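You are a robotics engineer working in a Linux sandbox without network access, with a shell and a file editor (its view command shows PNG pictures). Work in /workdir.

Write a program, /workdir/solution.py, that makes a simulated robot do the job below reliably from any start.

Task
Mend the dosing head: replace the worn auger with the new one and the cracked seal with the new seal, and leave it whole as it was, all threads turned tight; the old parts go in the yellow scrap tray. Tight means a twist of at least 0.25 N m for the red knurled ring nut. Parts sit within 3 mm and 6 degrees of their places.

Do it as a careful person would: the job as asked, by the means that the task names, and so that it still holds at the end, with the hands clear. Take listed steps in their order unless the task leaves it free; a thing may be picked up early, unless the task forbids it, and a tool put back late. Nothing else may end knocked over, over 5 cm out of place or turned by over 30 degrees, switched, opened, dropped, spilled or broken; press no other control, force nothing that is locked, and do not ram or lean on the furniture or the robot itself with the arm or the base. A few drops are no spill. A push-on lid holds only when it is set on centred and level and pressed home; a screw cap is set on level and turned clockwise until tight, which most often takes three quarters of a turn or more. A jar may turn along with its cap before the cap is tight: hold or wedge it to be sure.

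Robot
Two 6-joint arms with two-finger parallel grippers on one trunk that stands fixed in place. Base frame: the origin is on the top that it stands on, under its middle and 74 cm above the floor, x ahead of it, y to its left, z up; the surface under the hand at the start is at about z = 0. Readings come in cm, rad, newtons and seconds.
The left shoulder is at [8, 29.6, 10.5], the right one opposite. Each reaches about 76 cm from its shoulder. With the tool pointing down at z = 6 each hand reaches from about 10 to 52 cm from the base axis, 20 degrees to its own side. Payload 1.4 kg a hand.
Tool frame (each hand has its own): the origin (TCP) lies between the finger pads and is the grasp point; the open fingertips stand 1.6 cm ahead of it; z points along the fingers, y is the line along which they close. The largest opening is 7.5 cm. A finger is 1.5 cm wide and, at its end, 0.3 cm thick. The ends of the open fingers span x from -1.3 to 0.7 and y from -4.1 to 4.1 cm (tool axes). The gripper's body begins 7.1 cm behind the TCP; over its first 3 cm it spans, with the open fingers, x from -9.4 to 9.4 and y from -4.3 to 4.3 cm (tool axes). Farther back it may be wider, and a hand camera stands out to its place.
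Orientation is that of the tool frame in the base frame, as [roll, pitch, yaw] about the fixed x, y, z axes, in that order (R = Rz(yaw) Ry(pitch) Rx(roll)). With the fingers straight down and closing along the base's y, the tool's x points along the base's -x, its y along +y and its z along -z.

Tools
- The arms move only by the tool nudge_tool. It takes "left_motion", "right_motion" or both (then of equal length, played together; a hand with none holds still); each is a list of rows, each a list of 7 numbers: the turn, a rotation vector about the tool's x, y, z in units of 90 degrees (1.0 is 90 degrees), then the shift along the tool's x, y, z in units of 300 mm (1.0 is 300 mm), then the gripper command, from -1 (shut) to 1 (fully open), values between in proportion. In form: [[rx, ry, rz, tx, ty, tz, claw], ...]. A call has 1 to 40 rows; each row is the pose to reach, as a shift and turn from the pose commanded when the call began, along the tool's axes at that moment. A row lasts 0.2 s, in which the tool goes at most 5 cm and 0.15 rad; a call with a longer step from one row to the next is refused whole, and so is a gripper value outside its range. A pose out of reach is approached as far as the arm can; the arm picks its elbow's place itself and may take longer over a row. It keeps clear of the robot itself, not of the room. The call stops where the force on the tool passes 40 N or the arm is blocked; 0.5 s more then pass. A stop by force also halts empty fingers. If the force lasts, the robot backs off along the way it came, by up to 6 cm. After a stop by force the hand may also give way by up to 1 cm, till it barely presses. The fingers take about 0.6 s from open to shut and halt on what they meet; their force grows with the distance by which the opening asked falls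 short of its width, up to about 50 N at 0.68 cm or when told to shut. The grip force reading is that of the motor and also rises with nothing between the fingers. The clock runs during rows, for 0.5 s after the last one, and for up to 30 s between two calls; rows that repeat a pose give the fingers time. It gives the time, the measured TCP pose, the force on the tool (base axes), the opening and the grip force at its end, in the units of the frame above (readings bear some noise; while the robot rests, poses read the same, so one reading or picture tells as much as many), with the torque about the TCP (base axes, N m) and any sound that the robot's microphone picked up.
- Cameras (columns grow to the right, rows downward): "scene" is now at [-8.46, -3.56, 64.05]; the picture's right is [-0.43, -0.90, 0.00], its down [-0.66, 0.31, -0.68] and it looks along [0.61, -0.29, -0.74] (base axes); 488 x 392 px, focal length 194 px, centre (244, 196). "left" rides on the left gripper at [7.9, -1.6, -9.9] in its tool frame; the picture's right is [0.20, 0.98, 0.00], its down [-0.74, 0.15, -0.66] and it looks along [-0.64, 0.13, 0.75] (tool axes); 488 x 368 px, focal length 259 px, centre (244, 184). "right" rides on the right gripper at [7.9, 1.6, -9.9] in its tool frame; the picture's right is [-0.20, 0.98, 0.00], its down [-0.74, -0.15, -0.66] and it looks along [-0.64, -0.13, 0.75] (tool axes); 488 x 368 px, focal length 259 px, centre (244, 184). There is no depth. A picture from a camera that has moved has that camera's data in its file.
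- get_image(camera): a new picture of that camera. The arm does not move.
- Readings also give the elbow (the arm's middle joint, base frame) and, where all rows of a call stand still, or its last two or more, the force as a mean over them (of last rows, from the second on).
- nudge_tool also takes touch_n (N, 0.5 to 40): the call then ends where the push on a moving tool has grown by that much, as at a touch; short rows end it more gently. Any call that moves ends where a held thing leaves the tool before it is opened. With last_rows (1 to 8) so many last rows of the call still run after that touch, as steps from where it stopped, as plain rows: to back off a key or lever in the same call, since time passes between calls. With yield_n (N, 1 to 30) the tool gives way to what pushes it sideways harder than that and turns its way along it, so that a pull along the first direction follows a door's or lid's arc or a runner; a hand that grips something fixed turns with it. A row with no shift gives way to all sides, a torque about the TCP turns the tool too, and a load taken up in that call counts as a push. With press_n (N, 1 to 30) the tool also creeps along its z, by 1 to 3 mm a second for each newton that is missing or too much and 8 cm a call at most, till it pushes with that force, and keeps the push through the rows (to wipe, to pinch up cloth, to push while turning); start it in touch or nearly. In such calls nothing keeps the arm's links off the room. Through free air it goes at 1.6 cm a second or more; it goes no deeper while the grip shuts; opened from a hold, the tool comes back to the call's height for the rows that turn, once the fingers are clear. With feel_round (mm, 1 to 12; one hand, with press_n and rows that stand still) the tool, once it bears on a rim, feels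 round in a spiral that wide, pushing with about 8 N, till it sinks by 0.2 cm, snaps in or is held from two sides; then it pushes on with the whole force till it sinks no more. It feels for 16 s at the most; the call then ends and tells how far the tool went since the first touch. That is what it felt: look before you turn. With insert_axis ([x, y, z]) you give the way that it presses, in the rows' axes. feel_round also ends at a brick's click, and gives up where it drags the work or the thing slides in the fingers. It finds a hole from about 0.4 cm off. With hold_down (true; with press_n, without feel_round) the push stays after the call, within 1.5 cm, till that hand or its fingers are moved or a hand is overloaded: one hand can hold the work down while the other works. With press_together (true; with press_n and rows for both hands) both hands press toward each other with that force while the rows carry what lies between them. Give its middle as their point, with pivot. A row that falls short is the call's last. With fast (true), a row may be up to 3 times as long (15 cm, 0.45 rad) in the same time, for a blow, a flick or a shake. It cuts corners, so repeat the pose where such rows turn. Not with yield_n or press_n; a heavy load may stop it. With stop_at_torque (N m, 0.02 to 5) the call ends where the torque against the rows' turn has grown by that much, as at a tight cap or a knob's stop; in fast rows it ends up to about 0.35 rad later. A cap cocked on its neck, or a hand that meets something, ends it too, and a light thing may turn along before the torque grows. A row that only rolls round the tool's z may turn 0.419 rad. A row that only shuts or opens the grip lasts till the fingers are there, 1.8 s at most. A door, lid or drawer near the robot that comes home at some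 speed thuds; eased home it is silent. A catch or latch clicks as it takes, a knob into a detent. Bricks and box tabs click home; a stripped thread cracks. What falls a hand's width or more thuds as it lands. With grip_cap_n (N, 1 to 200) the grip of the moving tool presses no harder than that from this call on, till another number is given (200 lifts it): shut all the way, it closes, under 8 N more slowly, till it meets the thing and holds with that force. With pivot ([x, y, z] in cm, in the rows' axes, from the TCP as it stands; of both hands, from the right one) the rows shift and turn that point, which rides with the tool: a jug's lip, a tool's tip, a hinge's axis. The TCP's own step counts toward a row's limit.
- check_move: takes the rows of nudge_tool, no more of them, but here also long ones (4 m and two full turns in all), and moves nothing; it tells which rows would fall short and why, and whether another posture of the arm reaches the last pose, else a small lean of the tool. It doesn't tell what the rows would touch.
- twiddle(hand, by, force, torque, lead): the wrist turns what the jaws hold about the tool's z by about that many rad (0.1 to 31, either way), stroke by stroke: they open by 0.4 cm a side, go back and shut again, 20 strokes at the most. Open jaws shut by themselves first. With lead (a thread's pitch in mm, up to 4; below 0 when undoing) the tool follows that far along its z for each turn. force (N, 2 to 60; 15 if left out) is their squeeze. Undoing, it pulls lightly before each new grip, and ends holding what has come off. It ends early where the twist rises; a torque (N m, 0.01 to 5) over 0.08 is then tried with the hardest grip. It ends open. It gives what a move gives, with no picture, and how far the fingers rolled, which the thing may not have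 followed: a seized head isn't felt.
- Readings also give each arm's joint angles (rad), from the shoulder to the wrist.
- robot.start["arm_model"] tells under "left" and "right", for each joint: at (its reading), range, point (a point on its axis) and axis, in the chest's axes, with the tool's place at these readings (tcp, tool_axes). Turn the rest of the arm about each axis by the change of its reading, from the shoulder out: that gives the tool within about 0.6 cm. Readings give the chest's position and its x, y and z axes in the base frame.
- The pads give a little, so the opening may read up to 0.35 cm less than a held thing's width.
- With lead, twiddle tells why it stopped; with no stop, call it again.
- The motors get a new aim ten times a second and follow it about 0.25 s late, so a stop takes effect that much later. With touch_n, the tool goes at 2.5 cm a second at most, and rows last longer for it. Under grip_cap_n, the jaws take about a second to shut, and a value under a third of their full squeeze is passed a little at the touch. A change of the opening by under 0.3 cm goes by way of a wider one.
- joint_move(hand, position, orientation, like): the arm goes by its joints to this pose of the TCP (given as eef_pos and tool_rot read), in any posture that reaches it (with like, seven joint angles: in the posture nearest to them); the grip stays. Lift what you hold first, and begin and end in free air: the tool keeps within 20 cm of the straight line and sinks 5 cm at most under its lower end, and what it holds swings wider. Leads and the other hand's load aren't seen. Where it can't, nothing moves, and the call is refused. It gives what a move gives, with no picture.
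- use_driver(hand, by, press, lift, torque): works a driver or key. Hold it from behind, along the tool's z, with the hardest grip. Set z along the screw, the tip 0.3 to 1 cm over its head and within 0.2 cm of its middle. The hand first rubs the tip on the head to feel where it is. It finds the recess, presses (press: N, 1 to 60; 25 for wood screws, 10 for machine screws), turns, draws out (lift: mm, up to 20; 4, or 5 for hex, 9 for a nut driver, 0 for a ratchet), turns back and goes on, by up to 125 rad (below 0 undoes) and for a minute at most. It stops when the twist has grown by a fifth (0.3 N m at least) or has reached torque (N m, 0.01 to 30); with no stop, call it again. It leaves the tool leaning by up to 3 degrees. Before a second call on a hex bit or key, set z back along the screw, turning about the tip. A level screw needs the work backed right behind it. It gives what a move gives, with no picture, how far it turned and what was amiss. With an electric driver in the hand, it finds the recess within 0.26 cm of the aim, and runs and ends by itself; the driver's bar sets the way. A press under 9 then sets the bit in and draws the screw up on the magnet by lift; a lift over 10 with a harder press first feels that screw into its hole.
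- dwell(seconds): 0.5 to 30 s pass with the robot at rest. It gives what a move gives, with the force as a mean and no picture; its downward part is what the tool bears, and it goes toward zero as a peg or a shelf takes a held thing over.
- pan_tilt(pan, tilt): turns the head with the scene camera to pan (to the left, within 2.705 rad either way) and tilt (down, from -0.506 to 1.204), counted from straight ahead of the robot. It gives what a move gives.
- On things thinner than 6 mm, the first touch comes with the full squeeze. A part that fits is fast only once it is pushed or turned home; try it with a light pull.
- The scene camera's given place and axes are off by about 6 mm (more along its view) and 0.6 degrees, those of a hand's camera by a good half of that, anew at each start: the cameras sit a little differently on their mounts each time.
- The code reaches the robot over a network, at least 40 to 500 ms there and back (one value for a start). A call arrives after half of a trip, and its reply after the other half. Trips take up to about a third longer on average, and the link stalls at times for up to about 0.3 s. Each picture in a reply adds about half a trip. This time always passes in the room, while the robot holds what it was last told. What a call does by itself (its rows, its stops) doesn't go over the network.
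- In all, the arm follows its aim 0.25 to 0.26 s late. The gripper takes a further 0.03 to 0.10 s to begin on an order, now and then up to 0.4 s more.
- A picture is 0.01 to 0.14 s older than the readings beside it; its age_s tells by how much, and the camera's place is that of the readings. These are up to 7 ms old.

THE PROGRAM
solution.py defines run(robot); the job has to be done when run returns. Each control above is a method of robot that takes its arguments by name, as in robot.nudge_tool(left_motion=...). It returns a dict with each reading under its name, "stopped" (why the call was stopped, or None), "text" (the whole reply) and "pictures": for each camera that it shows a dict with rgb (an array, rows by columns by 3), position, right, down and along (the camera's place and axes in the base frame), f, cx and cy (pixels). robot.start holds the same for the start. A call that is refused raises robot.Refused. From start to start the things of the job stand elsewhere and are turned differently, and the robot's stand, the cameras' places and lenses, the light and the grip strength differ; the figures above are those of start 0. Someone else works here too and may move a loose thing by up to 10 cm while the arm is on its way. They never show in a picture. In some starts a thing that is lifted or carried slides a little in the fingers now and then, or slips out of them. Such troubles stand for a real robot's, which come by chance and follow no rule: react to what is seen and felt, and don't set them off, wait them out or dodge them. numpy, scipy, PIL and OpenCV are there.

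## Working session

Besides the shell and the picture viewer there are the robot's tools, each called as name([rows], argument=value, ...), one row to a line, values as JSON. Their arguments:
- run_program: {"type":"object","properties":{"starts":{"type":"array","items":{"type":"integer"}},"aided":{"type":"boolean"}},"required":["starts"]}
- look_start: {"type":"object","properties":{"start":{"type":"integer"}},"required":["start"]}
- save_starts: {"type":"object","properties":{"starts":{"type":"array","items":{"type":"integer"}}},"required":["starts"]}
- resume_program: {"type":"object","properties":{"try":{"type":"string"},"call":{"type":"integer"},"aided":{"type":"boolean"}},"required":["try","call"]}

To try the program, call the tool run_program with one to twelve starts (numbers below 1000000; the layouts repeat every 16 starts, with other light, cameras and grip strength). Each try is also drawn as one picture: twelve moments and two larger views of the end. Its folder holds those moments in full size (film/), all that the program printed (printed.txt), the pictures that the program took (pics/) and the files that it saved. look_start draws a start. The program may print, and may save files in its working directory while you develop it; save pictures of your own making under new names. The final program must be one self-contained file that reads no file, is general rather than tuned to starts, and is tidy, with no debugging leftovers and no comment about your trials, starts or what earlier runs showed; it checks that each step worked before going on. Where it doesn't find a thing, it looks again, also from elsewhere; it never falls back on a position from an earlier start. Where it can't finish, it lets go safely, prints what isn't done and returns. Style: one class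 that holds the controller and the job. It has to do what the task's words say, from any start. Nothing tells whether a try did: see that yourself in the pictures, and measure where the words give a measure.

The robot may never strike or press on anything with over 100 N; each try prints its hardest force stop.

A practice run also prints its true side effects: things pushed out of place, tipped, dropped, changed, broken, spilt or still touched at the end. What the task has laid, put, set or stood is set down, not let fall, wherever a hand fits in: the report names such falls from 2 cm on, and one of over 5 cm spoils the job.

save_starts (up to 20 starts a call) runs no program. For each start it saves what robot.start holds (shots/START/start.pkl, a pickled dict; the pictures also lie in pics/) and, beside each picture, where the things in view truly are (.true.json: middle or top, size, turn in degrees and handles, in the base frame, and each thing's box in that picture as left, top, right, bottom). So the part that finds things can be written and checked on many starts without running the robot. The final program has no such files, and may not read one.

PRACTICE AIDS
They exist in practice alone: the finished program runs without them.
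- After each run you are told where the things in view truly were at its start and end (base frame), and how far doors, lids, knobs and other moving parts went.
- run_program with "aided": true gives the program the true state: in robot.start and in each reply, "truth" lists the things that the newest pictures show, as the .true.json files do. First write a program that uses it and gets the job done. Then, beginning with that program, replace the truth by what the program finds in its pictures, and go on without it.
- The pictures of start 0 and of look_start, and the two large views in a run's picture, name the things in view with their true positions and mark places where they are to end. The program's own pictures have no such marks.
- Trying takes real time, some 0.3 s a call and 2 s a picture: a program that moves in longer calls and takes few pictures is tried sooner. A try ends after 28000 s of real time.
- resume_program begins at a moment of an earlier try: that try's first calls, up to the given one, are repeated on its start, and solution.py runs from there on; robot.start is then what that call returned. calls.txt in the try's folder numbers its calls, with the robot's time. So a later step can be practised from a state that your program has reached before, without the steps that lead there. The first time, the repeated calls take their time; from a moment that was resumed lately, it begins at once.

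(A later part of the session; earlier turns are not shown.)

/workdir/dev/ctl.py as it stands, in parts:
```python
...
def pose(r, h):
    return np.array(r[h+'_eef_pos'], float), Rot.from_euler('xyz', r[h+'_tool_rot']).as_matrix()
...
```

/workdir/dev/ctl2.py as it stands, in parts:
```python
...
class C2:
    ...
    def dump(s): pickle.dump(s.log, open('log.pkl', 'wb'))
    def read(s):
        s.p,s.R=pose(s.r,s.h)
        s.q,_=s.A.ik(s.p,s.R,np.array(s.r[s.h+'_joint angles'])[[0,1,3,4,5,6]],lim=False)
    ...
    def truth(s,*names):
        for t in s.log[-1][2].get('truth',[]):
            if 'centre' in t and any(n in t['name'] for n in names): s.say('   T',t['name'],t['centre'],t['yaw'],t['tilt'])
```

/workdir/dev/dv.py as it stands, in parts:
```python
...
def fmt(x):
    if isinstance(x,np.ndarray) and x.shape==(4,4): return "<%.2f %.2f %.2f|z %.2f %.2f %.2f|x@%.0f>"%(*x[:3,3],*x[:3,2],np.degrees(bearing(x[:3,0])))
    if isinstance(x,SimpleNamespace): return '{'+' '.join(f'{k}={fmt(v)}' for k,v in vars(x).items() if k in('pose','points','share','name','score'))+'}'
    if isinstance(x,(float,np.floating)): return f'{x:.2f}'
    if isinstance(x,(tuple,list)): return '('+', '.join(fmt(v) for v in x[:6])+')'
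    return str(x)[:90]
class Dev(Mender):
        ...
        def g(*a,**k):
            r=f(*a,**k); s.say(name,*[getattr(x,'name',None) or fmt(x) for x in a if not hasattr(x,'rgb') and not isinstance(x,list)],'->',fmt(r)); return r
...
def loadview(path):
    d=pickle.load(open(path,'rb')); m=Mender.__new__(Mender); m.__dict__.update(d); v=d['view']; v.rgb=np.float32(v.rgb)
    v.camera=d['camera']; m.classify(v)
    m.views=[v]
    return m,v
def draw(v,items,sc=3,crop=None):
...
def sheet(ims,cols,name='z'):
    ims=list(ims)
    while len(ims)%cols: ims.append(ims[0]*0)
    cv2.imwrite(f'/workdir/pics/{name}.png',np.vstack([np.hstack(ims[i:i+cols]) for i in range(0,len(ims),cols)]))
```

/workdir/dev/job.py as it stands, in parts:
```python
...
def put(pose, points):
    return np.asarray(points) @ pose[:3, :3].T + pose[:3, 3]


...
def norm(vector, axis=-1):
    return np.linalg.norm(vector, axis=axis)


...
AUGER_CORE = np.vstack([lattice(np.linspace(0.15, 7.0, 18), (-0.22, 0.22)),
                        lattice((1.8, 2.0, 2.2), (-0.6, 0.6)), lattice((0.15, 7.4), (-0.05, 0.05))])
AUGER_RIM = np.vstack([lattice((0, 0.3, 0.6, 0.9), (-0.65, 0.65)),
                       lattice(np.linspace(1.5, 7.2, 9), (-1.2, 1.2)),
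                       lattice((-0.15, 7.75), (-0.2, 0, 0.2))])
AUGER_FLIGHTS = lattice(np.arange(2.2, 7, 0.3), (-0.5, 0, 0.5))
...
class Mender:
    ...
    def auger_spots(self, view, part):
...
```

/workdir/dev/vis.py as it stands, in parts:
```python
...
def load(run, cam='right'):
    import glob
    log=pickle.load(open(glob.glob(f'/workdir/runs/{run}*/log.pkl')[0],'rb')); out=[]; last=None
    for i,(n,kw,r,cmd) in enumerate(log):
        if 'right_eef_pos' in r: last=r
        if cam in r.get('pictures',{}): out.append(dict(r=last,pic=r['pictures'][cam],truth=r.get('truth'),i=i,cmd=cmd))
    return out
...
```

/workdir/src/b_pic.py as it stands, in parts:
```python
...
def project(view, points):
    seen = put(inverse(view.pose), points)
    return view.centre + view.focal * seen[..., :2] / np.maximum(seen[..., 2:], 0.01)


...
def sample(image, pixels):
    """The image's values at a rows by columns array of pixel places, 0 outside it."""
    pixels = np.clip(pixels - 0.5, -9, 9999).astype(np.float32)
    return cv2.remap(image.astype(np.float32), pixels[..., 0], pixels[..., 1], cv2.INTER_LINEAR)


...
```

run_program(starts=[40,41,42,49], aided=true)

```text
start 40: the program ran to its end; ended at 584 s after 341 calls; force stops 0; side effects: none; picture: runs/036_start40/film.png
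truly, at the start (base frame, cm): new seal middle [34.2, -43.5, 0.4], turned 163.0 degrees; dosing tube middle [33.6, -20.2, 10.4], turned -45.0 degrees; new auger middle [57.5, -32.3, 1.0], turned -91.0 degrees; red knurled ring nut middle [33.6, -20.2, 6.1], turned -45.0 degrees; worn auger middle [33.6, -20.2, 9.5], turned -45.0 degrees; yellow scrap tray top [18.7, -4.6, 0.4], turned -45.0 degrees; nail brush middle [38.9, 29.0, 1.7], turned -53.0 degrees; auger holder middle [49.5, -28.3, 1.3], turned -45.0 degrees; torch middle [26.2, 38.9, 2.2], turned -31.0 degrees; leaflet middle [54.9, -5.4, 13.3], turned -45.0 degrees; yellow scrap tray middle [18.7, -4.6, 1.8], turned -45.0 degrees
truly, at the end (base frame, cm): dosing tube middle [33.6, -20.2, 10.4], turned -42.0 degrees; red knurled ring nut middle [33.6, -20.2, 6.1], turned 90.0 degrees; worn auger middle [17.0, -3.8, 1.4], turned -46.0 degrees; cracked seal middle [21.5, -7.6, 0.8], turned -19.0 degrees; yellow scrap tray top [18.7, -4.6, 0.4], turned -45.0 degrees; nail brush middle [38.9, 29.0, 1.7], turned -53.0 degrees; yellow scrap tray middle [18.7, -4.6, 1.8], turned -45.0 degrees; torch middle [26.2, 38.9, 2.2], turned -31.0 degrees; auger holder middle [49.5, -28.3, 1.3], turned -45.0 degrees; leaflet middle [54.9, -5.4, 13.3], turned -45.0 degrees

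start 41: the program ran to its end; ended at 870 s after 510 calls; force stops 0; side effects: none; picture: runs/036_start41/film.png
truly, at the start (base frame, cm): new seal middle [56.3, -35.6, 0.4], turned 76.0 degrees; dosing tube middle [33.6, -20.2, 10.4], turned -45.0 degrees; new auger middle [47.1, -17.4, 1.0], turned 147.0 degrees; red knurled ring nut middle [33.6, -20.2, 6.1], turned -45.0 degrees; yellow scrap tray top [18.7, -4.6, 0.4], turned -45.0 degrees; nail brush middle [38.9, 29.0, 1.7], turned -53.0 degrees; auger holder middle [49.5, -28.3, 1.3], turned -45.0 degrees; torch middle [26.2, 38.9, 2.2], turned -31.0 degrees; leaflet middle [61.1, -5.1, 13.3], turned -49.0 degrees; yellow scrap tray middle [18.7, -4.6, 1.8], turned -45.0 degrees
truly, at the end (base frame, cm): dosing tube middle [33.6, -20.1, 10.4], turned -72.0 degrees; red knurled ring nut middle [33.6, -20.2, 6.1], turned 27.0 degrees; worn auger middle [16.7, -2.5, 1.4], turned -48.0 degrees; cracked seal middle [21.1, -6.5, 0.8], turned -19.0 degrees; yellow scrap tray top [18.7, -4.6, 0.4], turned -45.0 degrees; nail brush middle [38.9, 29.0, 1.7], turned -53.0 degrees; yellow scrap tray middle [18.7, -4.6, 1.8], turned -45.0 degrees; torch middle [26.2, 38.9, 2.2], turned -31.0 degrees; auger holder middle [49.5, -28.3, 1.3], turned -45.0 degrees; leaflet middle [61.1, -5.1, 13.3], turned -49.0 degrees
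Trying to take off the ring nut and the tube: the tube would not come off
Trying to put the tube and the ring nut back: the tube is not seated
Trying to put the tube and the ring nut back: the tube is not seated
Trying to put the tube and the ring nut back: the tube is not seated

start 42: the program ran to its end; ended at 614 s after 356 calls; force stops 0; side effects: none; picture: runs/036_start42/film.png
truly, at the start (base frame, cm): new seal middle [49.5, -18.1, 0.4], turned 31.0 degrees; dosing tube middle [33.6, -20.2, 10.4], turned -45.0 degrees; new auger middle [53.5, -38.2, 1.0], turned -53.0 degrees; red knurled ring nut middle [33.6, -20.2, 6.1], turned -45.0 degrees; worn auger middle [33.6, -20.2, 9.5], turned -45.0 degrees; yellow scrap tray top [18.7, -4.6, 0.4], turned -45.0 degrees; nail brush middle [38.9, 29.0, 1.7], turned -53.0 degrees; auger holder middle [49.7, -35.5, 1.3], turned -53.0 degrees; torch middle [26.2, 38.9, 2.2], turned -31.0 degrees; leaflet middle [59.5, -3.2, 13.3], turned -37.0 degrees; yellow scrap tray middle [18.7, -4.6, 1.8], turned -45.0 degrees
truly, at the end (base frame, cm): dosing tube middle [33.6, -20.1, 10.4], turned -44.0 degrees; new auger middle [33.6, -20.1, 9.5], turned 135.0 degrees; red knurled ring nut middle [33.6, -20.2, 6.7], turned 48.0 degrees; worn auger middle [17.4, -2.3, 1.4], turned -46.0 degrees; cracked seal middle [21.8, -6.4, 0.8], turned -19.0 degrees; yellow scrap tray top [18.7, -4.6, 0.4], turned -45.0 degrees; nail brush middle [38.9, 29.0, 1.7], turned -53.0 degrees; torch middle [26.2, 38.9, 2.2], turned -31.0 degrees; auger holder middle [49.5, -35.6, 1.3], turned -54.0 degrees; yellow scrap tray middle [18.7, -4.6, 1.8], turned -45.0 degrees; leaflet middle [59.6, -2.9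, 13.3], turned -36.0 degrees
Trying to fit the new auger: the new auger is no longer where it was
Trying to fit the new auger: the hand met something on its way down (the hand fell short)
Trying to put the tube and the ring nut back: the tube is not seated
Trying to put the tube and the ring nut back: the tube is not seated
Trying to put the tube and the ring nut back: the tube is not seated
Trying to put the tube and the ring nut back: the tube is not seated
GAVE UP put the tube and the ring nut back

start 49: the program ran to its end; ended at 669 s after 370 calls; force stops 0; side effects: none; picture: runs/036_start49/film.png
truly, at the start (base frame, cm): new seal middle [53.7, -20.7, 0.4], turned 38.0 degrees; dosing tube middle [33.6, -20.2, 10.4], turned -45.0 degrees; new auger middle [39.4, -30.9, 1.0], turned -164.0 degrees; red knurled ring nut middle [33.6, -20.2, 6.1], turned -45.0 degrees; yellow scrap tray top [18.7, -4.6, 0.4], turned -45.0 degrees; nail brush middle [38.9, 29.0, 1.7], turned -53.0 degrees; auger holder middle [49.5, -28.3, 1.3], turned -45.0 degrees; torch middle [26.2, 38.9, 2.2], turned -31.0 degrees; leaflet middle [59.4, -4.1, 13.3], turned -41.0 degrees; yellow scrap tray middle [18.7, -4.6, 1.8], turned -45.0 degrees
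truly, at the end (base frame, cm): dosing tube middle [33.6, -20.1, 10.4], turned -43.0 degrees; new auger middle [33.6, -20.1, 9.5], turned 135.0 degrees; red knurled ring nut middle [33.6, -20.2, 6.7], turned 47.0 degrees; worn auger middle [18.6, -2.7, 1.4], turned -43.0 degrees; cracked seal middle [24.0, -6.4, 0.8], turned -20.0 degrees; yellow scrap tray top [19.0, -4.7, 0.4], turned -45.0 degrees; nail brush middle [38.9, 29.0, 1.7], turned -53.0 degrees; torch middle [26.2, 38.9, 2.2], turned -31.0 degrees; auger holder middle [50.3, -28.2, 1.3], turned -45.0 degrees; yellow scrap tray middle [19.0, -4.7, 1.8], turned -45.0 degrees; leaflet middle [59.4, -4.1, 13.3], turned -41.0 degrees
Trying to fit the new auger: the new auger is no longer where it was
Trying to fit the new auger: the hand met something on its way down (the hand fell short)
Trying to put the tube and the ring nut back: the tube is not seated
Trying to put the tube and the ring nut back: the tube would not go down over the auger
Trying to put the tube and the ring nut back: the tube is not seated
Trying to put the tube and the ring nut back: the tube is not seated
GAVE UP put the tube and the ring nut back
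```

```bash
cd /workdir/runs; cut -c1-170 036_start40/dev.txt | sed -n '1,200p' | grep -v '^.* T ' | cut -c1-150
```

```text
15 27s head <33.71 -19.71 0.00|z 0.00 0.00 1.00|x@-44>
15 27s SAVED 1
19 36s sight_plate -> <33.55 -19.73 0.25|z 0.00 0.00 1.00|x@-44>
70 124s hold True <4.09 -0.00 7.29|z -0.50 0.00 -0.87|x@-112> -> <4.04 0.02 7.29|z -0.50 0.00 -0.87|x@-112>
79 139s SAVED 2
94 164s SAVED 3
97 169s roomiest -> (5.56, <33.70 -19.90 8.05|z 0.00 0.00 -1.00|x@-160>)
104 179s hold True <0.17 0.00 1.85|z 0.02 -0.00 -1.00|x@-116> -> <0.13 -0.00 1.85|z 0.02 0.00 -1.00|x@-116>
112 191s SAVED 4
115 196s roomiest -> (5.63, <33.65 -19.75 7.39|z 0.00 0.00 -1.00|x@-160>)
121 204s hold True <0.24 0.00 1.95|z 0.01 -0.00 -1.00|x@-116> -> <0.22 0.00 1.95|z 0.01 0.00 -1.00|x@-116>
130 216s SAVED 5
133 223s roomiest -> (5.65, <34.61 -43.19 1.81|z 0.00 -0.00 -1.00|x@170>)
144 238s hold True <0.19 0.00 1.59|z 0.01 -0.00 -1.00|x@170> -> <0.19 -0.01 1.58|z 0.01 -0.00 -1.00|x@170>
146 242s hold True <0.19 -0.01 1.58|z 0.01 -0.00 -1.00|x@170> -> <0.18 -0.02 1.59|z 0.01 0.00 -1.00|x@170>
146 242s sight_plate -> <33.55 -19.70 0.32|z 0.00 0.00 1.00|x@-44>
153 254s bear [-0.18  0.09  7.58] -> [-0.12  0.03  7.14] off 0 F [-3.  -1.4 -1.1]
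154 257s bear [-0.12  0.03  7.14] -> [-0.18  0.17  6.69] off -0 F [-2.4 -3.  -0.6]
155 260s bear [-0.18  0.17  6.69] -> [-0.1  -0.04  5.62] off -1 F [ 0.4 -0.8  7.9]
160 264s SAVED 6
163 269s roomiest -> (5.70, <39.49 -34.45 1.89|z 0.00 -0.00 -1.00|x@172>)
174 283s hold True <0.07 0.00 1.56|z 0.02 0.00 -1.00|x@-116> -> <0.07 -0.00 1.57|z 0.02 0.00 -1.00|x@-116>
176 287s hold True <0.07 -0.00 1.57|z 0.02 0.00 -1.00|x@-116> -> <0.10 -0.02 1.57|z 0.02 -0.00 -1.00|x@-116>
176 287s sight_plate -> <33.51 -19.70 0.29|z 0.00 0.00 1.00|x@-44>
183 300s bear [-0.2  -0.01  7.58] -> [-0.14  0.    7.1 ] off 0 F [-4.1 -1.4 -1.7]
184 302s bear [-0.14  0.    7.1 ] -> [-0.21  0.14  6.65] off -0 F [-3.3 -2.5 -1.5]
185 304s bear [-0.21  0.14  6.65] -> [-0.16 -0.11  6.45] off -1 F [ 1.5 -0.7  5.8]
190 308s SAVED 7
193 312s roomiest -> (3.20, <57.73 -31.60 2.01|z 0.34 -0.02 -0.94|x@177>)
204 328s hold True <-3.54 0.00 2.20|z 0.94 0.00 -0.35|x@0> -> <-3.02 -0.14 2.01|z 0.94 0.04 -0.35|x@0>
204 328s roomiest -> (4.20, <39.56 -34.23 1.77|z 0.03 0.35 -0.94|x@-95>)
215 352s roomiest -> (4.20, <40.67 -36.30 1.76|z 0.05 0.50 -0.87|x@85>)
226 371s hold True <4.05 0.00 3.15|z -0.86 0.00 -0.50|x@-180> -> <4.20 -0.07 3.23|z -0.86 0.01 -0.50|x@-180>
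229 381s sight_stack -> <33.69 -19.64 0.18|z 0.00 0.00 1.00|x@-44>
232 386s bear [-0.    0.09  7.46] -> [-0.19 -0.1   7.35] off 25 F [ 0.8 -0.5 -0.5]
233 389s bear [-0.19 -0.1   7.35] -> [-0.5  -0.07  7.36] off 25 F [ 1.9 -0.1 -0.8]
234 391s bear [-0.5  -0.07  7.36] -> [-0.09 -0.02  7.23] off 19 F [ 1.7 -0.3  2.4]
235 394s bear [-0.09 -0.02  7.23] -> [-0.1  -0.03  7.3 ] off 18 F [ 2.9  0.  -0.8]
236 397s bear [-0.1  -0.03  7.3 ] -> [-0.05 -0.03  7.18] off 12 F [3.3 0.5 1.9]
237 400s bear [-0.05 -0.03  7.18] -> [-0.01 -0.04  7.18] off 11 F [ 2.6 -0.2 -0.8]
238 402s bear [-0.01 -0.04  7.18] -> [-0.06 -0.01  7.22] off 5 F [4.1 1.5 1.8]
239 405s bear [-0.06 -0.01  7.22] -> [ 0.02 -0.28  6.95] off 31 F [ 0.4  3.8 -0.7]
240 408s bear [ 0.02 -0.28  6.95] -> [-0.04 -0.17  7.  ] off 32 F [ 1.2  2.6 -2.1]
241 410s bear [-0.04 -0.17  7.  ] -> [-0.02 -0.37  6.96] off 38 F [-2.5  0.8  1. ]
242 413s bear [-0.02 -0.37  6.96] -> [-0.03 -0.19  6.94] off 46 F [-1.6  1.2  1.6]
248 424s bear [-0.24 -0.11  7.35] -> [-0.21 -0.12  7.14] off 25 F [3.1 0.4 1.5]
249 426s bear [-0.21 -0.12  7.14] -> [-0.11 -0.12  7.13] off 26 F [ 1.2 -0.1 -1.4]
250 429s bear [-0.11 -0.12  7.13] -> [-0.18 -0.1   7.17] off 18 F [ 1.7 -0.8  2.3]
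251 432s bear [-0.18 -0.1   7.17] -> [-0.25 -0.08  7.21] off 11 F [1.8 0.6 2.3]
252 435s bear [-0.25 -0.08  7.21] -> [-0.31 -0.09  7.23] off 5 F [ 3.5 -0.3  2.4]
253 437s bear [-0.31 -0.09  7.23] -> [-0.06 -0.3   6.82] off 33 F [ 0.5  2.6 -0.8]
254 440s bear [-0.06 -0.3   6.82] -> [ 0.02 -0.3   6.18] off 34 F [-2.5  1.5  1.3]
255 441s bear [ 0.02 -0.3   6.18] -> [-0.05 -0.2   5.9 ] off 33 F [ 1.6 -0.8  5.8]
261 450s SAVED 8
271 465s hold True <4.06 -0.00 7.16|z -0.49 0.00 -0.87|x@164> -> <3.92 -0.07 7.17|z -0.49 -0.00 -0.87|x@164>
280 481s SAVED 9
284 488s sight_plate -> <33.61 -19.84 0.27|z 0.00 0.00 1.00|x@-44>
328 569s fine 0.001 [0.34, 0.04, 0.11]
329 570s fine 0.002 [0.27, 0.0, 0.11]
330 571s fine 0.002 [0.27, -0.06, 0.26]
331 572s fine 0.003 [0.38, -0.05, 0.43]
332 573s fine 0.011 [0.45, 0.06, 0.47]
333 574s fine 0.017 [0.43, 0.0, 0.5]
334 575s fine 0.019 [0.36, -0.03, 0.54]
335 576s fine 0.013 [0.4, 0.0, 0.58]
341 583s SAVED 10
```

```bash
cd /workdir/runs; for s in 41 42 49; do echo == $s; grep -E 'SETBACK|STOP|SOUND|touch|roomiest' 036_start$s/dev.txt | cut -c1-170 | grep -B3 -A0 -E 'SETBACK|STOP|SOUND' | head -24; done; grep -E '^(5[0-9]|6[0-9]|7[0-5]) ' 036_start41/moves.txt | cut -c1-150 | tail -13
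```

```text
== 41
71 123s SETBACK the tube would not come off ['pick_tube', 'draw_off']
--
263 421s touch 3 [ 0.02 -0.08  0.16] F [ 0.2  1.3 10.8] T [-0.07, 0.13, -0.05]
270 431s roomiest -> (4.20, <39.91 -36.96 1.85|z 0.07 0.49 -0.87|x@82>)
277 446s touch 3 [ 0.04 -0.01  0.15] F [-0.2 -2.1  4.1] T [-0.04, 0.12, 0.07]
392 682s SETBACK the tube is not seated ['mount_tube', 'check_place']
413 713s SETBACK the tube is not seated ['mount_tube', 'check_place']
433 742s SETBACK the tube is not seated ['mount_tube', 'check_place']
447 766s STOP [ 34.22 -20.32  13.  ] [-0.8 -0.8 -0.5] stopped in row 20 (right hand): the force on the tool changed by as much as was asked; the commanded pose now 
== 42
164 277s roomiest -> (5.63, <24.72 -45.19 1.87|z 0.00 -0.00 -1.00|x@111>)
171 288s touch 4 [ 0.1  -0.07 -0.07] F [ 1.2 -1.4 10. ] T [-0.14, 0.26, -0.01]
195 328s roomiest -> (3.20, <68.95 -22.91 2.36|z 0.66 0.13 -0.74|x@160>)
198 335s SETBACK the new auger is no longer where it was ['pick_auger', 'close_on']
207 357s roomiest -> (3.20, <54.17 -37.21 1.94|z 0.41 0.28 -0.87|x@-146>)
212 369s touch 1 [0.62 0.11 1.22] F [-0.3  0.9  3.6] T [0.04, 0.07, -0.03]
212 369s SETBACK the hand met something on its way down (the hand fell short) ['pick_auger', 'close_on', 'touch_down', 'touch_down', 'must']
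--
235 416s touch 3 [ 0.11 -0.03  0.17] F [0.5 0.6 7. ] T [0.04, 0.08, -0.07]
242 426s roomiest -> (4.20, <39.92 -38.81 1.88|z -0.15 -0.48 -0.87|x@-108>)
249 442s touch 3 [-0.09  0.05  0.29] F [1.4 0.6 4.2] T [0.07, 0.11, -0.07]
294 522s SETBACK the tube is not seated ['mount_tube', 'check_place']
313 550s SETBACK the tube is not seated ['mount_tube', 'check_place']
333 580s SETBACK the tube is not seated ['mount_tube', 'check_place']
353 611s SETBACK the tube is not seated ['mount_tube', 'check_place']
== 49
162 276s roomiest -> (5.62, <24.68 -45.17 1.99|z 0.00 -0.00 -1.00|x@96>)
170 290s touch 5 [-0.03  0.   -0.2 ] F [ 0.8 -1.6  9.9] T [-0.04, 0.3, 0.04]
190 321s roomiest -> (3.20, <37.49 -31.10 1.97|z -0.00 0.00 -1.00|x@-74>)
193 330s SETBACK the new auger is no longer where it was ['pick_auger', 'close_on']
198 339s roomiest -> (4.20, <41.68 -34.62 1.91|z 0.13 -0.48 -0.87|x@-75>)
204 352s touch 2 [ 0.04 -0.07  0.7 ] F [-1.5 -0.1  5.1] T [0.32, -0.03, 0.13]
204 352s SETBACK the hand met something on its way down (the hand fell short) ['pick_auger', 'close_on', 'touch_down', 'touch_down', 'must']
210 365s roomiest -> (3.20, <41.94 -34.66 1.52|z 0.11 -0.49 -0.87|x@-77>)
217 382s touch 4 [-0.11 -0.16 -0.03] F [-1.5  1.8  7. ] T [0.03, 0.05, 0.02]
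300 551s SETBACK the tube is not seated ['mount_tube', 'check_place']
320 590s touch 3 [ 0.61 -0.12  0.32] F [-2.   2.3  8.6] T [0.11, 0.21, 0.01]
324 594s SETBACK the tube would not go down over the auger ['mount_tube']
348 636s SETBACK the tube is not seated ['mount_tube', 'check_place']
367 665s SETBACK the tube is not seated ['mount_tube', 'check_place']
61 nudge_tool 108s [26.77, -22.69, 11.37] [-3.112, -0.028, -2.892] F [2.0, -0.2, 1.7] T [0.01, 0.03, 0.04] gap 7.5 0.1 
62 nudge_tool 109s [26.76, -22.69, 11.43] [-3.114, -0.024, -2.892] F [2.27, 0.55, 0.83] T [0.03, 0.03, 0.02] gap 4.98 0.0 
63 nudge_tool 113s [33.52, -20.65, 15.99] [3.131, 0.482, -2.901] F [1.91, 0.93, 1.09] T [0.01, 0.06, 0.0] gap 4.98 0.0 
65 nudge_tool 115s [33.53, -20.7, 12.21] [3.116, 0.489, -2.899] F [2.0, 0.5, 1.2] T [-0.04, 0.02, -0.04] gap 4.98 0.1 
66 nudge_tool 116s [33.54, -20.68, 12.2] [3.115, 0.491, -2.898] F [1.58, 1.09, 1.73] T [-0.06, 0.07, -0.05] gap 2.67 53.7 
67 nudge_tool 118s [33.42, -20.69, 12.84] [3.115, 0.473, -2.895] F [0.6, 1.5, -12.2] T [-0.08, -0.14, -0.07] gap 2.67 54.0 
68 nudge_tool 120s [33.46, -20.71, 12.79] [3.115, 0.478, -2.899] F [2.4, 1.8, 0.1] T [-0.01, 0.04, 0.05] gap 2.67 54.2 
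69 nudge_tool 121s [33.53, -20.72, 13.14] [3.113, 0.494, -2.901] F [1.56, 0.97, 0.31] T [-0.03, 0.04, 0.02] gap 4.06 0.1 
70 nudge_tool 123s [33.65, -20.77, 16.36] [3.114, 0.508, -2.903] F [-0.6, -0.4, -2.6] T [0.01, -0.03, 0.0] gap 4.06 0.0 
72 nudge_tool 124s [33.59, -20.8, 16.45] [3.112, 0.506, -2.903] F [-1.63, -0.24, -1.94] T [0.0, -0.02, 0.04] gap 5.46 0.0 
73 nudge_tool 126s [33.65, -20.77, 19.66] [3.112, 0.515, -2.902] F [-1.9, 0.0, -1.3] T [0.03, -0.04, 0.01] gap 5.46 0.0 
74 nudge_tool 127s [33.65, -20.76, 19.64] [3.112, 0.513, -2.902] F [-1.53, -0.73, -2.24] T [0.02, 0.01, 0.02] gap 7.45 0.0 
75 nudge_tool 130s [26.58, -23.06, 11.59] [-3.106, -0.031, -2.887] F [0.05, -0.47, 0.79] T [0.02, 0.03, 0.03] gap 7.45 0.1 
```

```bash
cd /workdir/dev; ls ../runs/036_start42/view{18,19,20}* ../runs/036_start49/view{18,19,20}* | sed 's/.*start//' | tr '\n' ' '; cat > q.py <<'E'
from dv import *
import sys
ims=[]
for f in sys.argv[1:]:
    m,v=loadview(f'/workdir/runs/{f}.pkl'); it=[]
    for p in (m.auger,m.tube):
        if p.pose is not None: it.append(([p.marks],p.pose,(0,255,255)))
    print(f,fmt(m.auger.pose) if m.auger.pose is not None else '',[(t['centre'],t['yaw']) for k,t in v.truth.items() if 'new auger' in k])
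    ims.append(draw(v,it,1)[:368])
sheet(ims,4)
E
python q.py 036_start42/view{193,195,198,205,207,210,294} 036_start49/view{190,193,196,198,201}
```

```text
42/view182.pkl 42/view191.pkl 42/view192.pkl 42/view195.pkl 42/view198.pkl 42/view203.pkl 42/view205.pkl 42/view207.pkl 49/view186.pkl 49/view187.pkl 49/view190.pkl 49/view193.pkl 49/view198.pkl 49/view201.pkl Traceback (most recent call last):
  File "/workdir/dev/q.py", line 5, in <module>
    m,v=loadview(f'/workdir/runs/{f}.pkl'); it=[]
        ~~~~~~~~^^^^^^^^^^^^^^^^^^^^^^^^^^
  File "/workdir/dev/dv.py", line 56, in loadview
    d=pickle.load(open(path,'rb')); m=Mender.__new__(Mender); m.__dict__.update(d); v=d['view']; v.rgb=np.float32(v.rgb)
                  ~~~~^^^^^^^^^^^
FileNotFoundError: [Errno 2] No such file or directory: '/workdir/runs/036_start42/view193.pkl'
```

```bash
cd /workdir/dev; python q.py 036_start42/view{195,198,203,205,207,210,294} 036_start49/view{190,193,198,201,207}
```

```text
036_start42/view195  [([53.5, -38.2, 1.0], -53.0)]
036_start42/view198 <67.96 -22.44 1.14|z 0.99 -0.13 0.00|x@-7> [([53.5, -38.2, 1.0], -53.0)]
036_start42/view203 <67.96 -22.44 1.14|z 0.99 -0.13 0.00|x@-7> [([53.5, -38.2, 1.0], -53.0)]
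036_start42/view205 <67.96 -22.44 1.14|z 0.99 -0.13 0.00|x@-7> [([53.5, -38.2, 1.0], -53.0)]
036_start42/view207 <67.96 -22.44 1.14|z 0.99 -0.13 0.00|x@-7> [([53.5, -38.2, 1.0], -53.0)]
036_start42/view210 <56.30 -35.78 1.13|z -0.83 -0.56 0.00|x@-146> [([53.5, -38.2, 1.0], -53.0)]
036_start42/view294 <33.00 -20.56 5.93|z 0.02 -0.01 1.00|x@39> [([33.6, -20.1, 9.5], 135.0)]
036_start49/view190  [([39.4, -30.9, 1.0], -164.0)]
036_start49/view193 <38.57 -34.85 1.32|z -0.28 0.96 0.00|x@106> [([44.0, -35.3, 1.0], -164.0)]
036_start49/view198 <38.57 -34.85 1.32|z -0.28 0.96 0.00|x@106> [([44.0, -35.3, 1.0], -164.0)]
036_start49/view201 <42.98 -39.45 1.23|z -0.26 0.97 0.00|x@105> [([44.0, -35.3, 1.0], -164.0)]Traceback (most recent call last):
  File "/workdir/dev/q.py", line 5, in <module>
    m,v=loadview(f'/workdir/runs/{f}.pkl'); it=[]
        ~~~~~~~~^^^^^^^^^^^^^^^^^^^^^^^^^^
  File "/workdir/dev/dv.py", line 56, in loadview
    d=pickle.load(open(path,'rb')); m=Mender.__new__(Mender); m.__dict__.update(d); v=d['view']; v.rgb=np.float32(v.rgb)
                  ~~~~^^^^^^^^^^^
FileNotFoundError: [Errno 2] No such file or directory: '/workdir/runs/036_start49/view207.pkl'
```

View /workdir/pics/z.png

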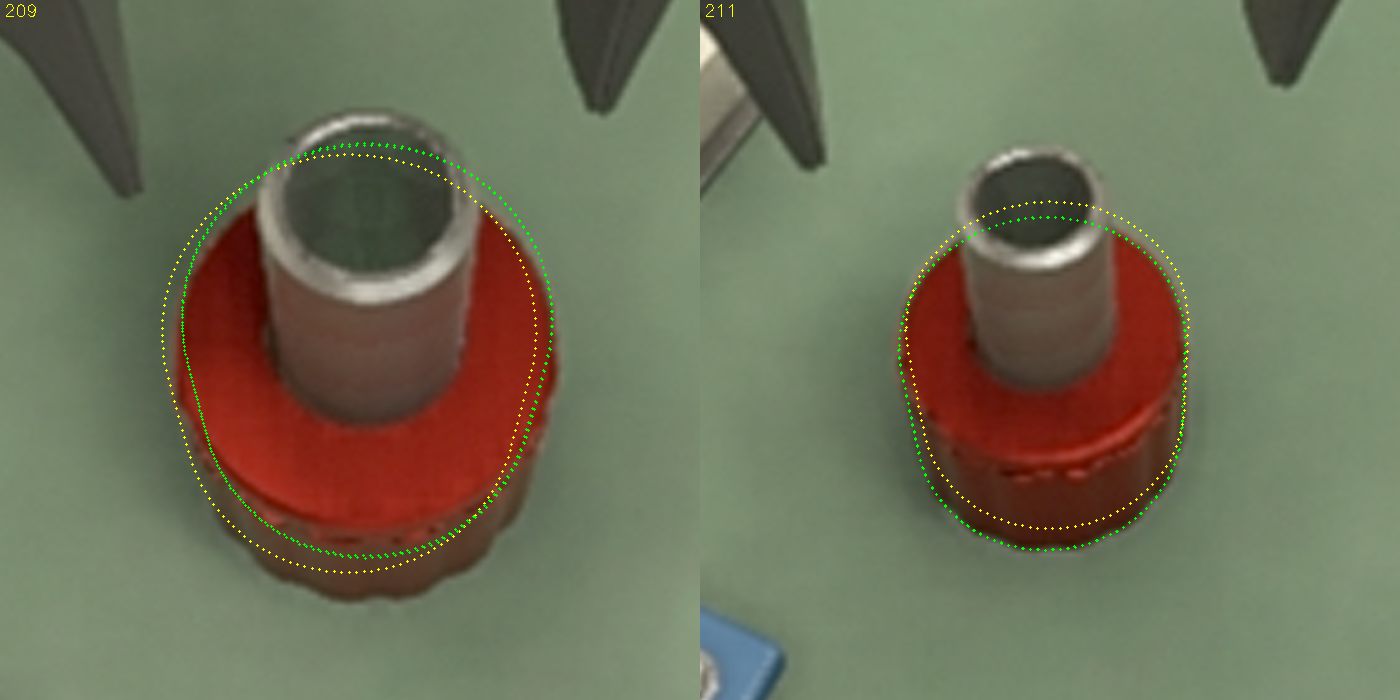

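```bash
cd /workdir/dev; python q.py 036_start42/view{195,198,203,205,207,210,294} 036_start49/view{190,193,198,201,300} >/dev/null
```

```text
(no output)
```

View /workdir/pics/z.png

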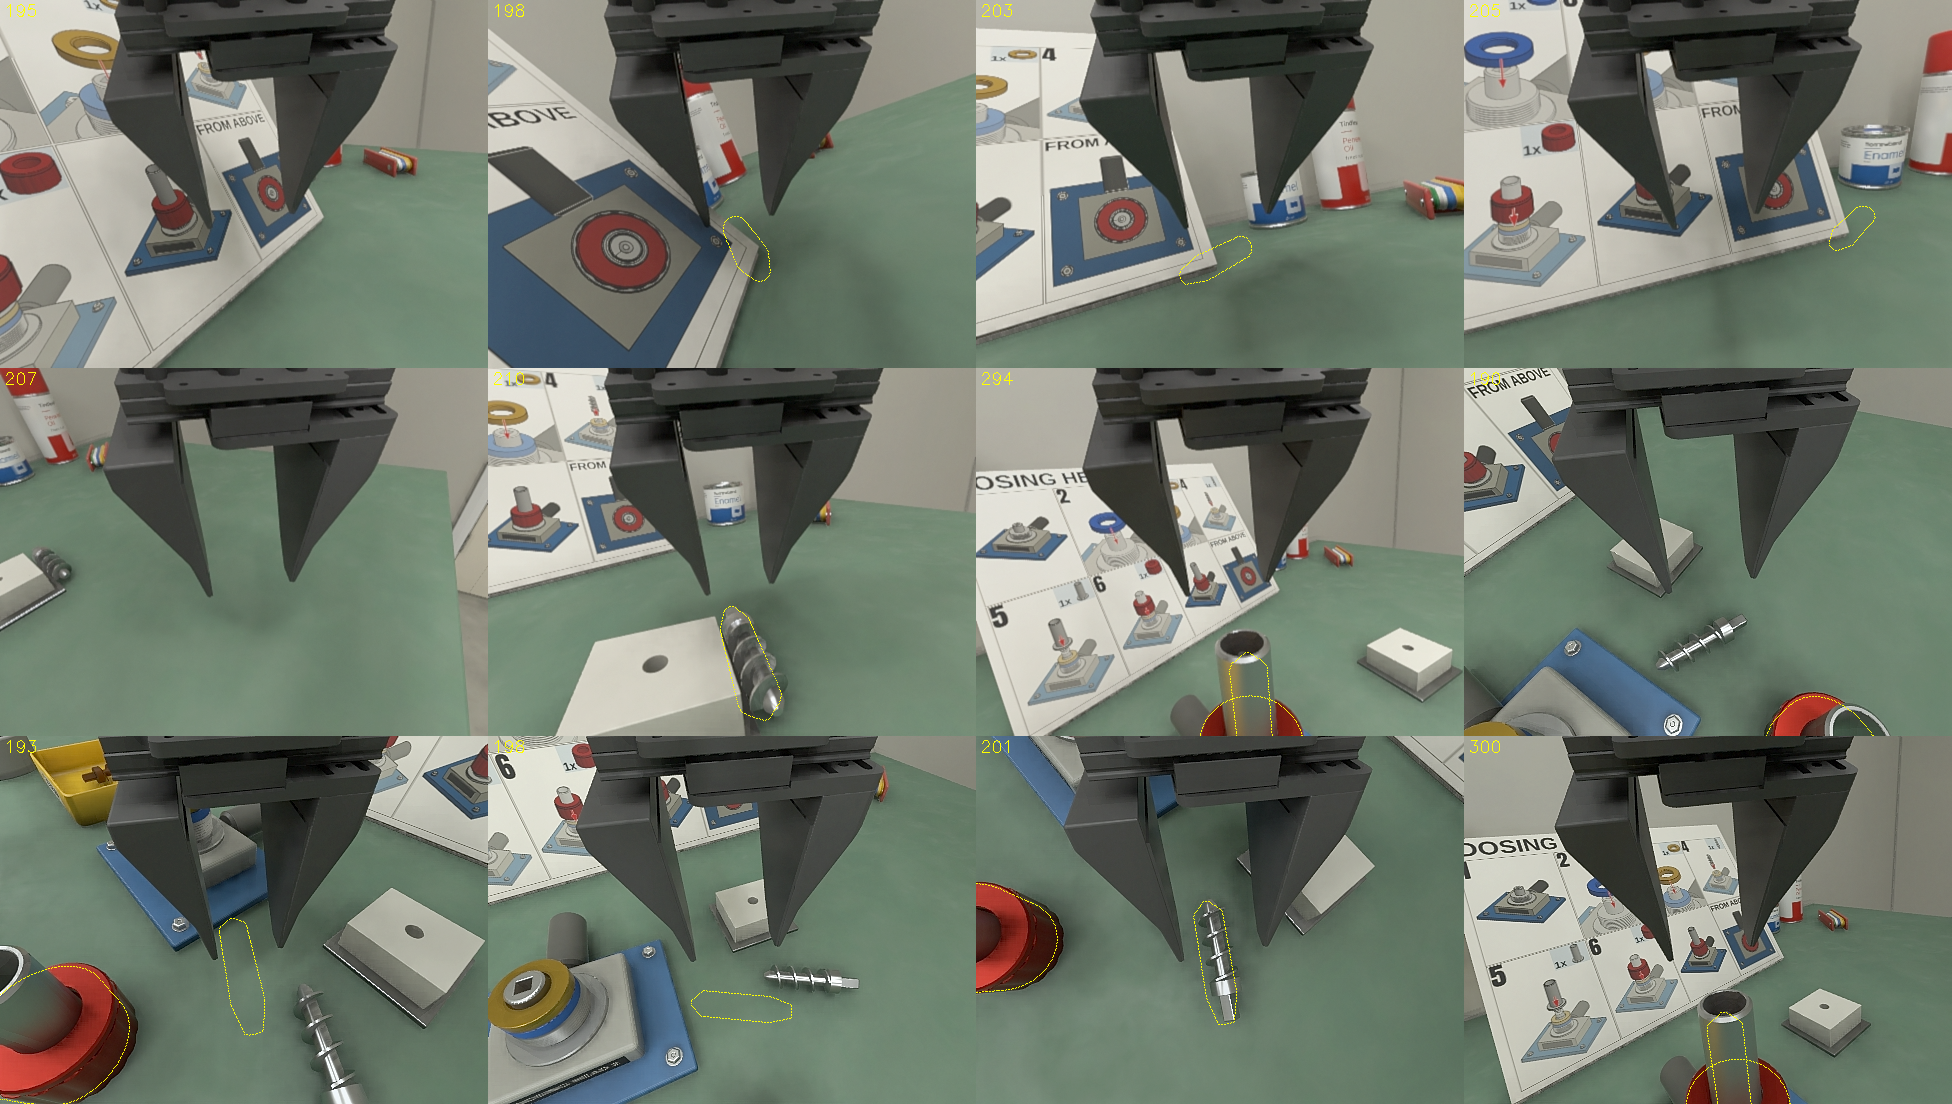

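```bash
cd /workdir/runs; grep -E '^(19[4-9]|20[89]|21[0-9]|22[0-9]) ' 036_start42/moves.txt | cut -c1-130; awk '$1>=212 && $1<=236' 036_start42/dev.txt | cut -c1-150; echo;  grep -E '^(19[9]|20[0-4]) ' 036_start49/moves.txt | cut -c1-130; awk '$1>=205 && $1<=222' 036_start49/dev.txt | cut -c1-150
```

```text
194 nudge_tool 328s [56.06, -16.82, 9.44] [3.128, 0.553, -2.941] F [-3.67, -0.44, -1.27] T [0.0, 0.07, 0.03] gap 4.22 0.0 
196 nudge_tool 332s [56.28, -16.85, 9.52] [3.128, 0.56, -2.941] F [-2.46, -0.18, -0.42] T [0.02, 0.04, 0.03] gap 3.25 0.0 
197 nudge_tool 335s [69.45, -23.21, 4.74] [2.746, 0.649, 2.712] F [4.75, -0.46, 2.24] T [0.02, 0.01, 0.01] gap 3.25 0.1 
199 nudge_tool 337s [69.46, -23.23, 4.73] [2.744, 0.648, 2.707] F [3.77, 0.25, 0.52] T [-0.01, 0.05, -0.01] gap 4.63 0.0 
208 nudge_tool 361s [36.87, -56.01, 9.21] [3.132, 0.176, 3.019] F [2.06, -1.47, 0.48] T [0.0, -0.04, 0.05] gap 3.23 0.2 
209 nudge_tool 364s [54.44, -37.53, 5.42] [-3.141, 0.532, -2.597] F [-0.19, -0.51, 1.0] T [-0.02, 0.0, -0.03] gap 3.23 0.0 
211 nudge_tool 367s [54.57, -37.51, 3.98] [3.126, 0.527, -2.606] F [-0.5, -0.9, 1.5] T [0.0, 0.03, 0.04] gap 3.23 0.0 
212 nudge_tool 369s [55.18, -37.46, 2.87] [-3.124, 0.544, -2.58] F [-0.3, 0.9, 3.6] T [0.04, 0.07, -0.03] gap 3.23 0.8 
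213 nudge_tool 370s [55.21, -37.47, 2.87] [-3.124, 0.546, -2.58] F [1.0, 0.5, 3.8] T [0.03, 0.06, -0.04] gap 3.23 0.2 
214 nudge_tool 371s [55.24, -37.5, 2.81] [-3.121, 0.546, -2.578] F [1.2, 0.06, 2.58] T [0.01, 0.08, -0.03] gap 4.6 0.1 
215 nudge_tool 372s [54.93, -37.45, 4.72] [-3.14, 0.527, -2.585] F [-0.9, -0.9, -0.6] T [0.02, -0.05, 0.02] gap 4.6 0.2 
216 nudge_tool 373s [54.93, -37.56, 4.7] [-3.136, 0.524, -2.585] F [-0.4, 0.09, -1.3] T [0.01, -0.02, 0.02] gap 4.24 0.0 
217 nudge_tool 378s [51.94, -36.02, 9.38] [3.13, 0.369, 2.307] F [-0.17, -0.52, -1.3] T [0.01, -0.01, 0.04] gap 4.24 0.1 
219 nudge_tool 382s [51.97, -36.02, 9.46] [3.128, 0.37, 2.307] F [-0.2, -0.14, -1.36] T [-0.01, 0.01, -0.01] gap 3.2 0.1 
220 nudge_tool 387s [55.02, -37.44, 5.87] [-3.126, 0.365, -2.534] F [2.0, 0.02, 0.78] T [-0.01, 0.05, 0.0] gap 3.2 0.1 
222 nudge_tool 390s [54.97, -37.3, 4.53] [-3.129, 0.358, -2.536] F [-1.3, -0.3, 1.9] T [0.02, 0.05, 0.06] gap 3.2 0.1 
223 nudge_tool 392s [54.99, -37.42, 3.9] [3.138, 0.353, -2.54] F [0.1, 0.1, 1.6] T [0.05, 0.05, 0.04] gap 3.2 0.0 
224 nudge_tool 394s [55.15, -37.11, 2.17] [-3.138, 0.354, -2.539] F [-0.5, 0.0, 1.5] T [0.02, 0.06, -0.01] gap 3.2 0.0 
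225 nudge_tool 395s [55.11, -37.3, 2.0] [3.142, 0.356, -2.542] F [-0.3, 0.2, 2.2] T [-0.01, 0.07, -0.08] gap 3.2 0.0 
226 nudge_tool 396s [55.13, -37.26, 1.71] [3.14, 0.36, -2.54] F [0.6, 0.1, 4.3] T [-0.05, 0.0, -0.06] gap 3.21 0.0 
227 nudge_tool 397s [55.14, -37.34, 1.72] [-3.138, 0.36, -2.54] F [2.4, -0.2, 7.8] T [0.12, 0.15, -0.04] gap 3.27 0.3 
228 nudge_tool 398s [55.15, -37.33, 1.74] [-3.138, 0.36, -2.54] F [0.0, 0.3, 5.2] T [0.07, 0.11, -0.02] gap 3.27 0.4 
229 nudge_tool 400s [55.14, -37.32, 1.75] [-3.138, 0.36, -2.54] F [0.4, 0.34, 3.39] T [0.03, 0.11, -0.01] gap 1.77 54.0 
212 369s touch 1 [0.62 0.11 1.22] F [-0.3  0.9  3.6] T [0.04, 0.07, -0.03]
212 369s SETBACK the hand met something on its way down (the hand fell short) ['pick_auger', 'close_on', 'touch_down', 'touch_down', 'must']
218 378s roomiest -> (3.20, <54.53 -37.32 2.02|z 0.27 0.21 -0.94|x@-142>)
227 397s touch 4 [ 0.26 -0.05  0.1 ] F [ 2.4 -0.2  7.8] T [0.12, 0.15, -0.04]
229 400s grip <54.99 -37.26 2.17|z 0.28 0.21 -0.94|x@-142> F [0.4  0.34 3.39] T [0.03, 0.11, -0.01] gap 1.77
231 401s hold True <-1.79 0.00 1.56|z 0.94 0.00 -0.35|x@1> -> <-1.79 -0.02 1.63|z 0.94 0.03 -0.35|x@1>
231 401s roomiest -> (4.20, <39.00 -41.96 1.85|z -0.10 -0.34 -0.94|x@74>)
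235 416s touch 3 [ 0.11 -0.03  0.17] F [0.5 0.6 7. ] T [0.04, 0.08, -0.07]
235 416s let go <39.11 -41.99 2.02|z -0.10 -0.34 -0.94|x@74> F [0.5 0.6 7. ] T [0.04, 0.08, -0.07] gap 1.76

199 nudge_tool 342s [39.37, -30.43, 10.62] [-3.12, 0.082, -2.567] F [-2.71, -0.06, -1.17] T [0.0, -0.03, 0.04] gap 4.22 0.1 
200 nudge_tool 346s [43.31, -33.8, 5.06] [-3.053, -0.504, -1.354] F [0.33, -0.24, 0.97] T [0.05, 0.02, -0.03] gap 4.22 0.0 
202 nudge_tool 349s [43.51, -33.8, 4.01] [-3.051, -0.519, -1.353] F [-0.1, 0.0, 0.7] T [0.05, 0.07, 0.03] gap 4.22 0.0 
203 nudge_tool 351s [43.45, -34.37, 2.56] [-3.051, -0.524, -1.372] F [-1.0, 0.7, 4.3] T [0.16, 0.0, 0.14] gap 4.21 0.1 
204 nudge_tool 352s [43.46, -34.1, 2.51] [-3.047, -0.524, -1.372] F [-1.5, -0.1, 5.1] T [0.32, -0.03, 0.13] gap 4.19 0.0 
210 365s roomiest -> (3.20, <41.94 -34.66 1.52|z 0.11 -0.49 -0.87|x@-77>)
217 382s touch 4 [-0.11 -0.16 -0.03] F [-1.5  1.8  7. ] T [0.03, 0.05, 0.02]
219 384s grip <41.83 -34.69 1.99|z 0.11 -0.50 -0.86|x@-77> F [-0.3   1.9   3.93] T [-0.01, 0.09, 0.01] gap 1.8
221 386s hold True <3.84 0.00 3.06|z -0.86 0.00 -0.51|x@-180> -> <4.03 0.13 3.21|z -0.86 -0.03 -0.51|x@-180>
```

```bash
cd /workdir/dev; cat > a10.py <<'E'
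from dv import *
import glob, job
def parts(view,colour,pose):
    middles=put(pose,Z*3.8)[None]; axes=pose[:3,2][None]
    across=np.cross(axes,middles-view.pose[:3,3]); across/=norm(across)[:,None]
    def values(image,marks):
        along=axes[:,None]*(marks[:,:1]-3.8)
        return sample(cv2.blur(np.float32(image),(3,3)),project(view,middles[:,None]+along+across[:,None]*marks[:,1:]))
    l=values(view.light,AUGER_FLIGHTS).reshape(1,-1,3)
    return [values(view.masks[colour]&view.open,AUGER_CORE).mean(),values(view.ground|~view.open,AUGER_RIM).mean(),values(view.ground&view.open,AUGER_RIM).mean(),np.median(abs(np.diff(l,axis=1)).mean(2),1)[0],l.std()]
out=[]
for f in sorted(glob.glob('/workdir/runs/03[36]_start*/view*.pkl')):
    d=pickle.load(open(f,'rb'))
    if d['head'] is None or d['held'] is not None or d['calls']<16: continue
    t=d['view'].truth.get('new auger')
    if t and t['centre'][2]>3: continue
    m,v=loadview(f)
    for p in m.auger_spots(v,m.auger):
        c=put(p,Z*3.8); e=norm(c-t['centre']) if t else 99
        out.append((f[14:-4],v.camera,e,norm(c-m.base),norm(c-v.pose[:3,3]),*parts(v,'steel',p)))
pickle.dump(out,open('a10.pkl','wb'))
E
time python a10.py; python - <<'E'
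import pickle,numpy as np
np.set_printoptions(precision=2,suppress=True,linewidth=200)
o=pickle.load(open('/workdir/dev/a10.pkl','rb'))
A=np.array([x[2:] for x in o]); g=A[:,0]<2.5
print(g.sum(),(~g).sum()); print('err reach dist core rim rimopen ripple std')
for q in (0,5,25,50): print(q,np.percentile(A[g&(A[:,2]<28)],q,axis=0))
for x in o:
    if x[2]>=2.5: print(x[0],x[1],np.array(x[2:]))
E
```

```text
9 0
err reach dist core rim rimopen ripple std
0 [ 0.16 31.47 15.42  0.85  0.71  0.71  0.13  0.17]
5 [ 0.3  31.58 15.64  0.86  0.72  0.71  0.13  0.19]
25 [ 0.86 32.02 16.52  0.88  0.78  0.72  0.14  0.28]
50 [ 1.42 44.28 16.95  0.92  0.81  0.78  0.17  0.34]
real	1m37.842s
user	1m28.958s
sys	0m2.108s
```

```bash
cd /workdir/dev; cat > q.py <<'E'
exec(open('a10.py').read().split('out=[]')[0])
m2,_=loadview('/workdir/runs/036_start42/view198.pkl'); p=m2.auger.pose
ims=[]
for n in (191,192,195):
    m,v=loadview(f'/workdir/runs/036_start42/view{n}.pkl'); print(n,np.array(parts(v,'steel',p)),[fmt(s) for s in m.auger_spots(v,m.auger)])
    ims.append(draw(v,[([AUGER],p,(0,255,255))],4,(put(p,Z*3.8),50)))
st=pickle.load(open('/workdir/runs/036_start42/state_7.pkl','rb')); m.__dict__.update(st)
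for v in st['views']:
    for s in m.auger_spots(v,m.auger): print(v.n,v.camera,fmt(s),np.array(parts(v,'steel',s))); ims.append(draw(v,[([AUGER],s,(0,255,255))],4,(put(s,Z*3.8),50)))
sheet(ims,4)
E
python q.py
```

```text
191 [0.   1.   0.   0.   0.01] []
192 [0.   1.   0.   0.   0.01] []
195 [0.99 0.53 0.42 0.07 0.3 ] []
```

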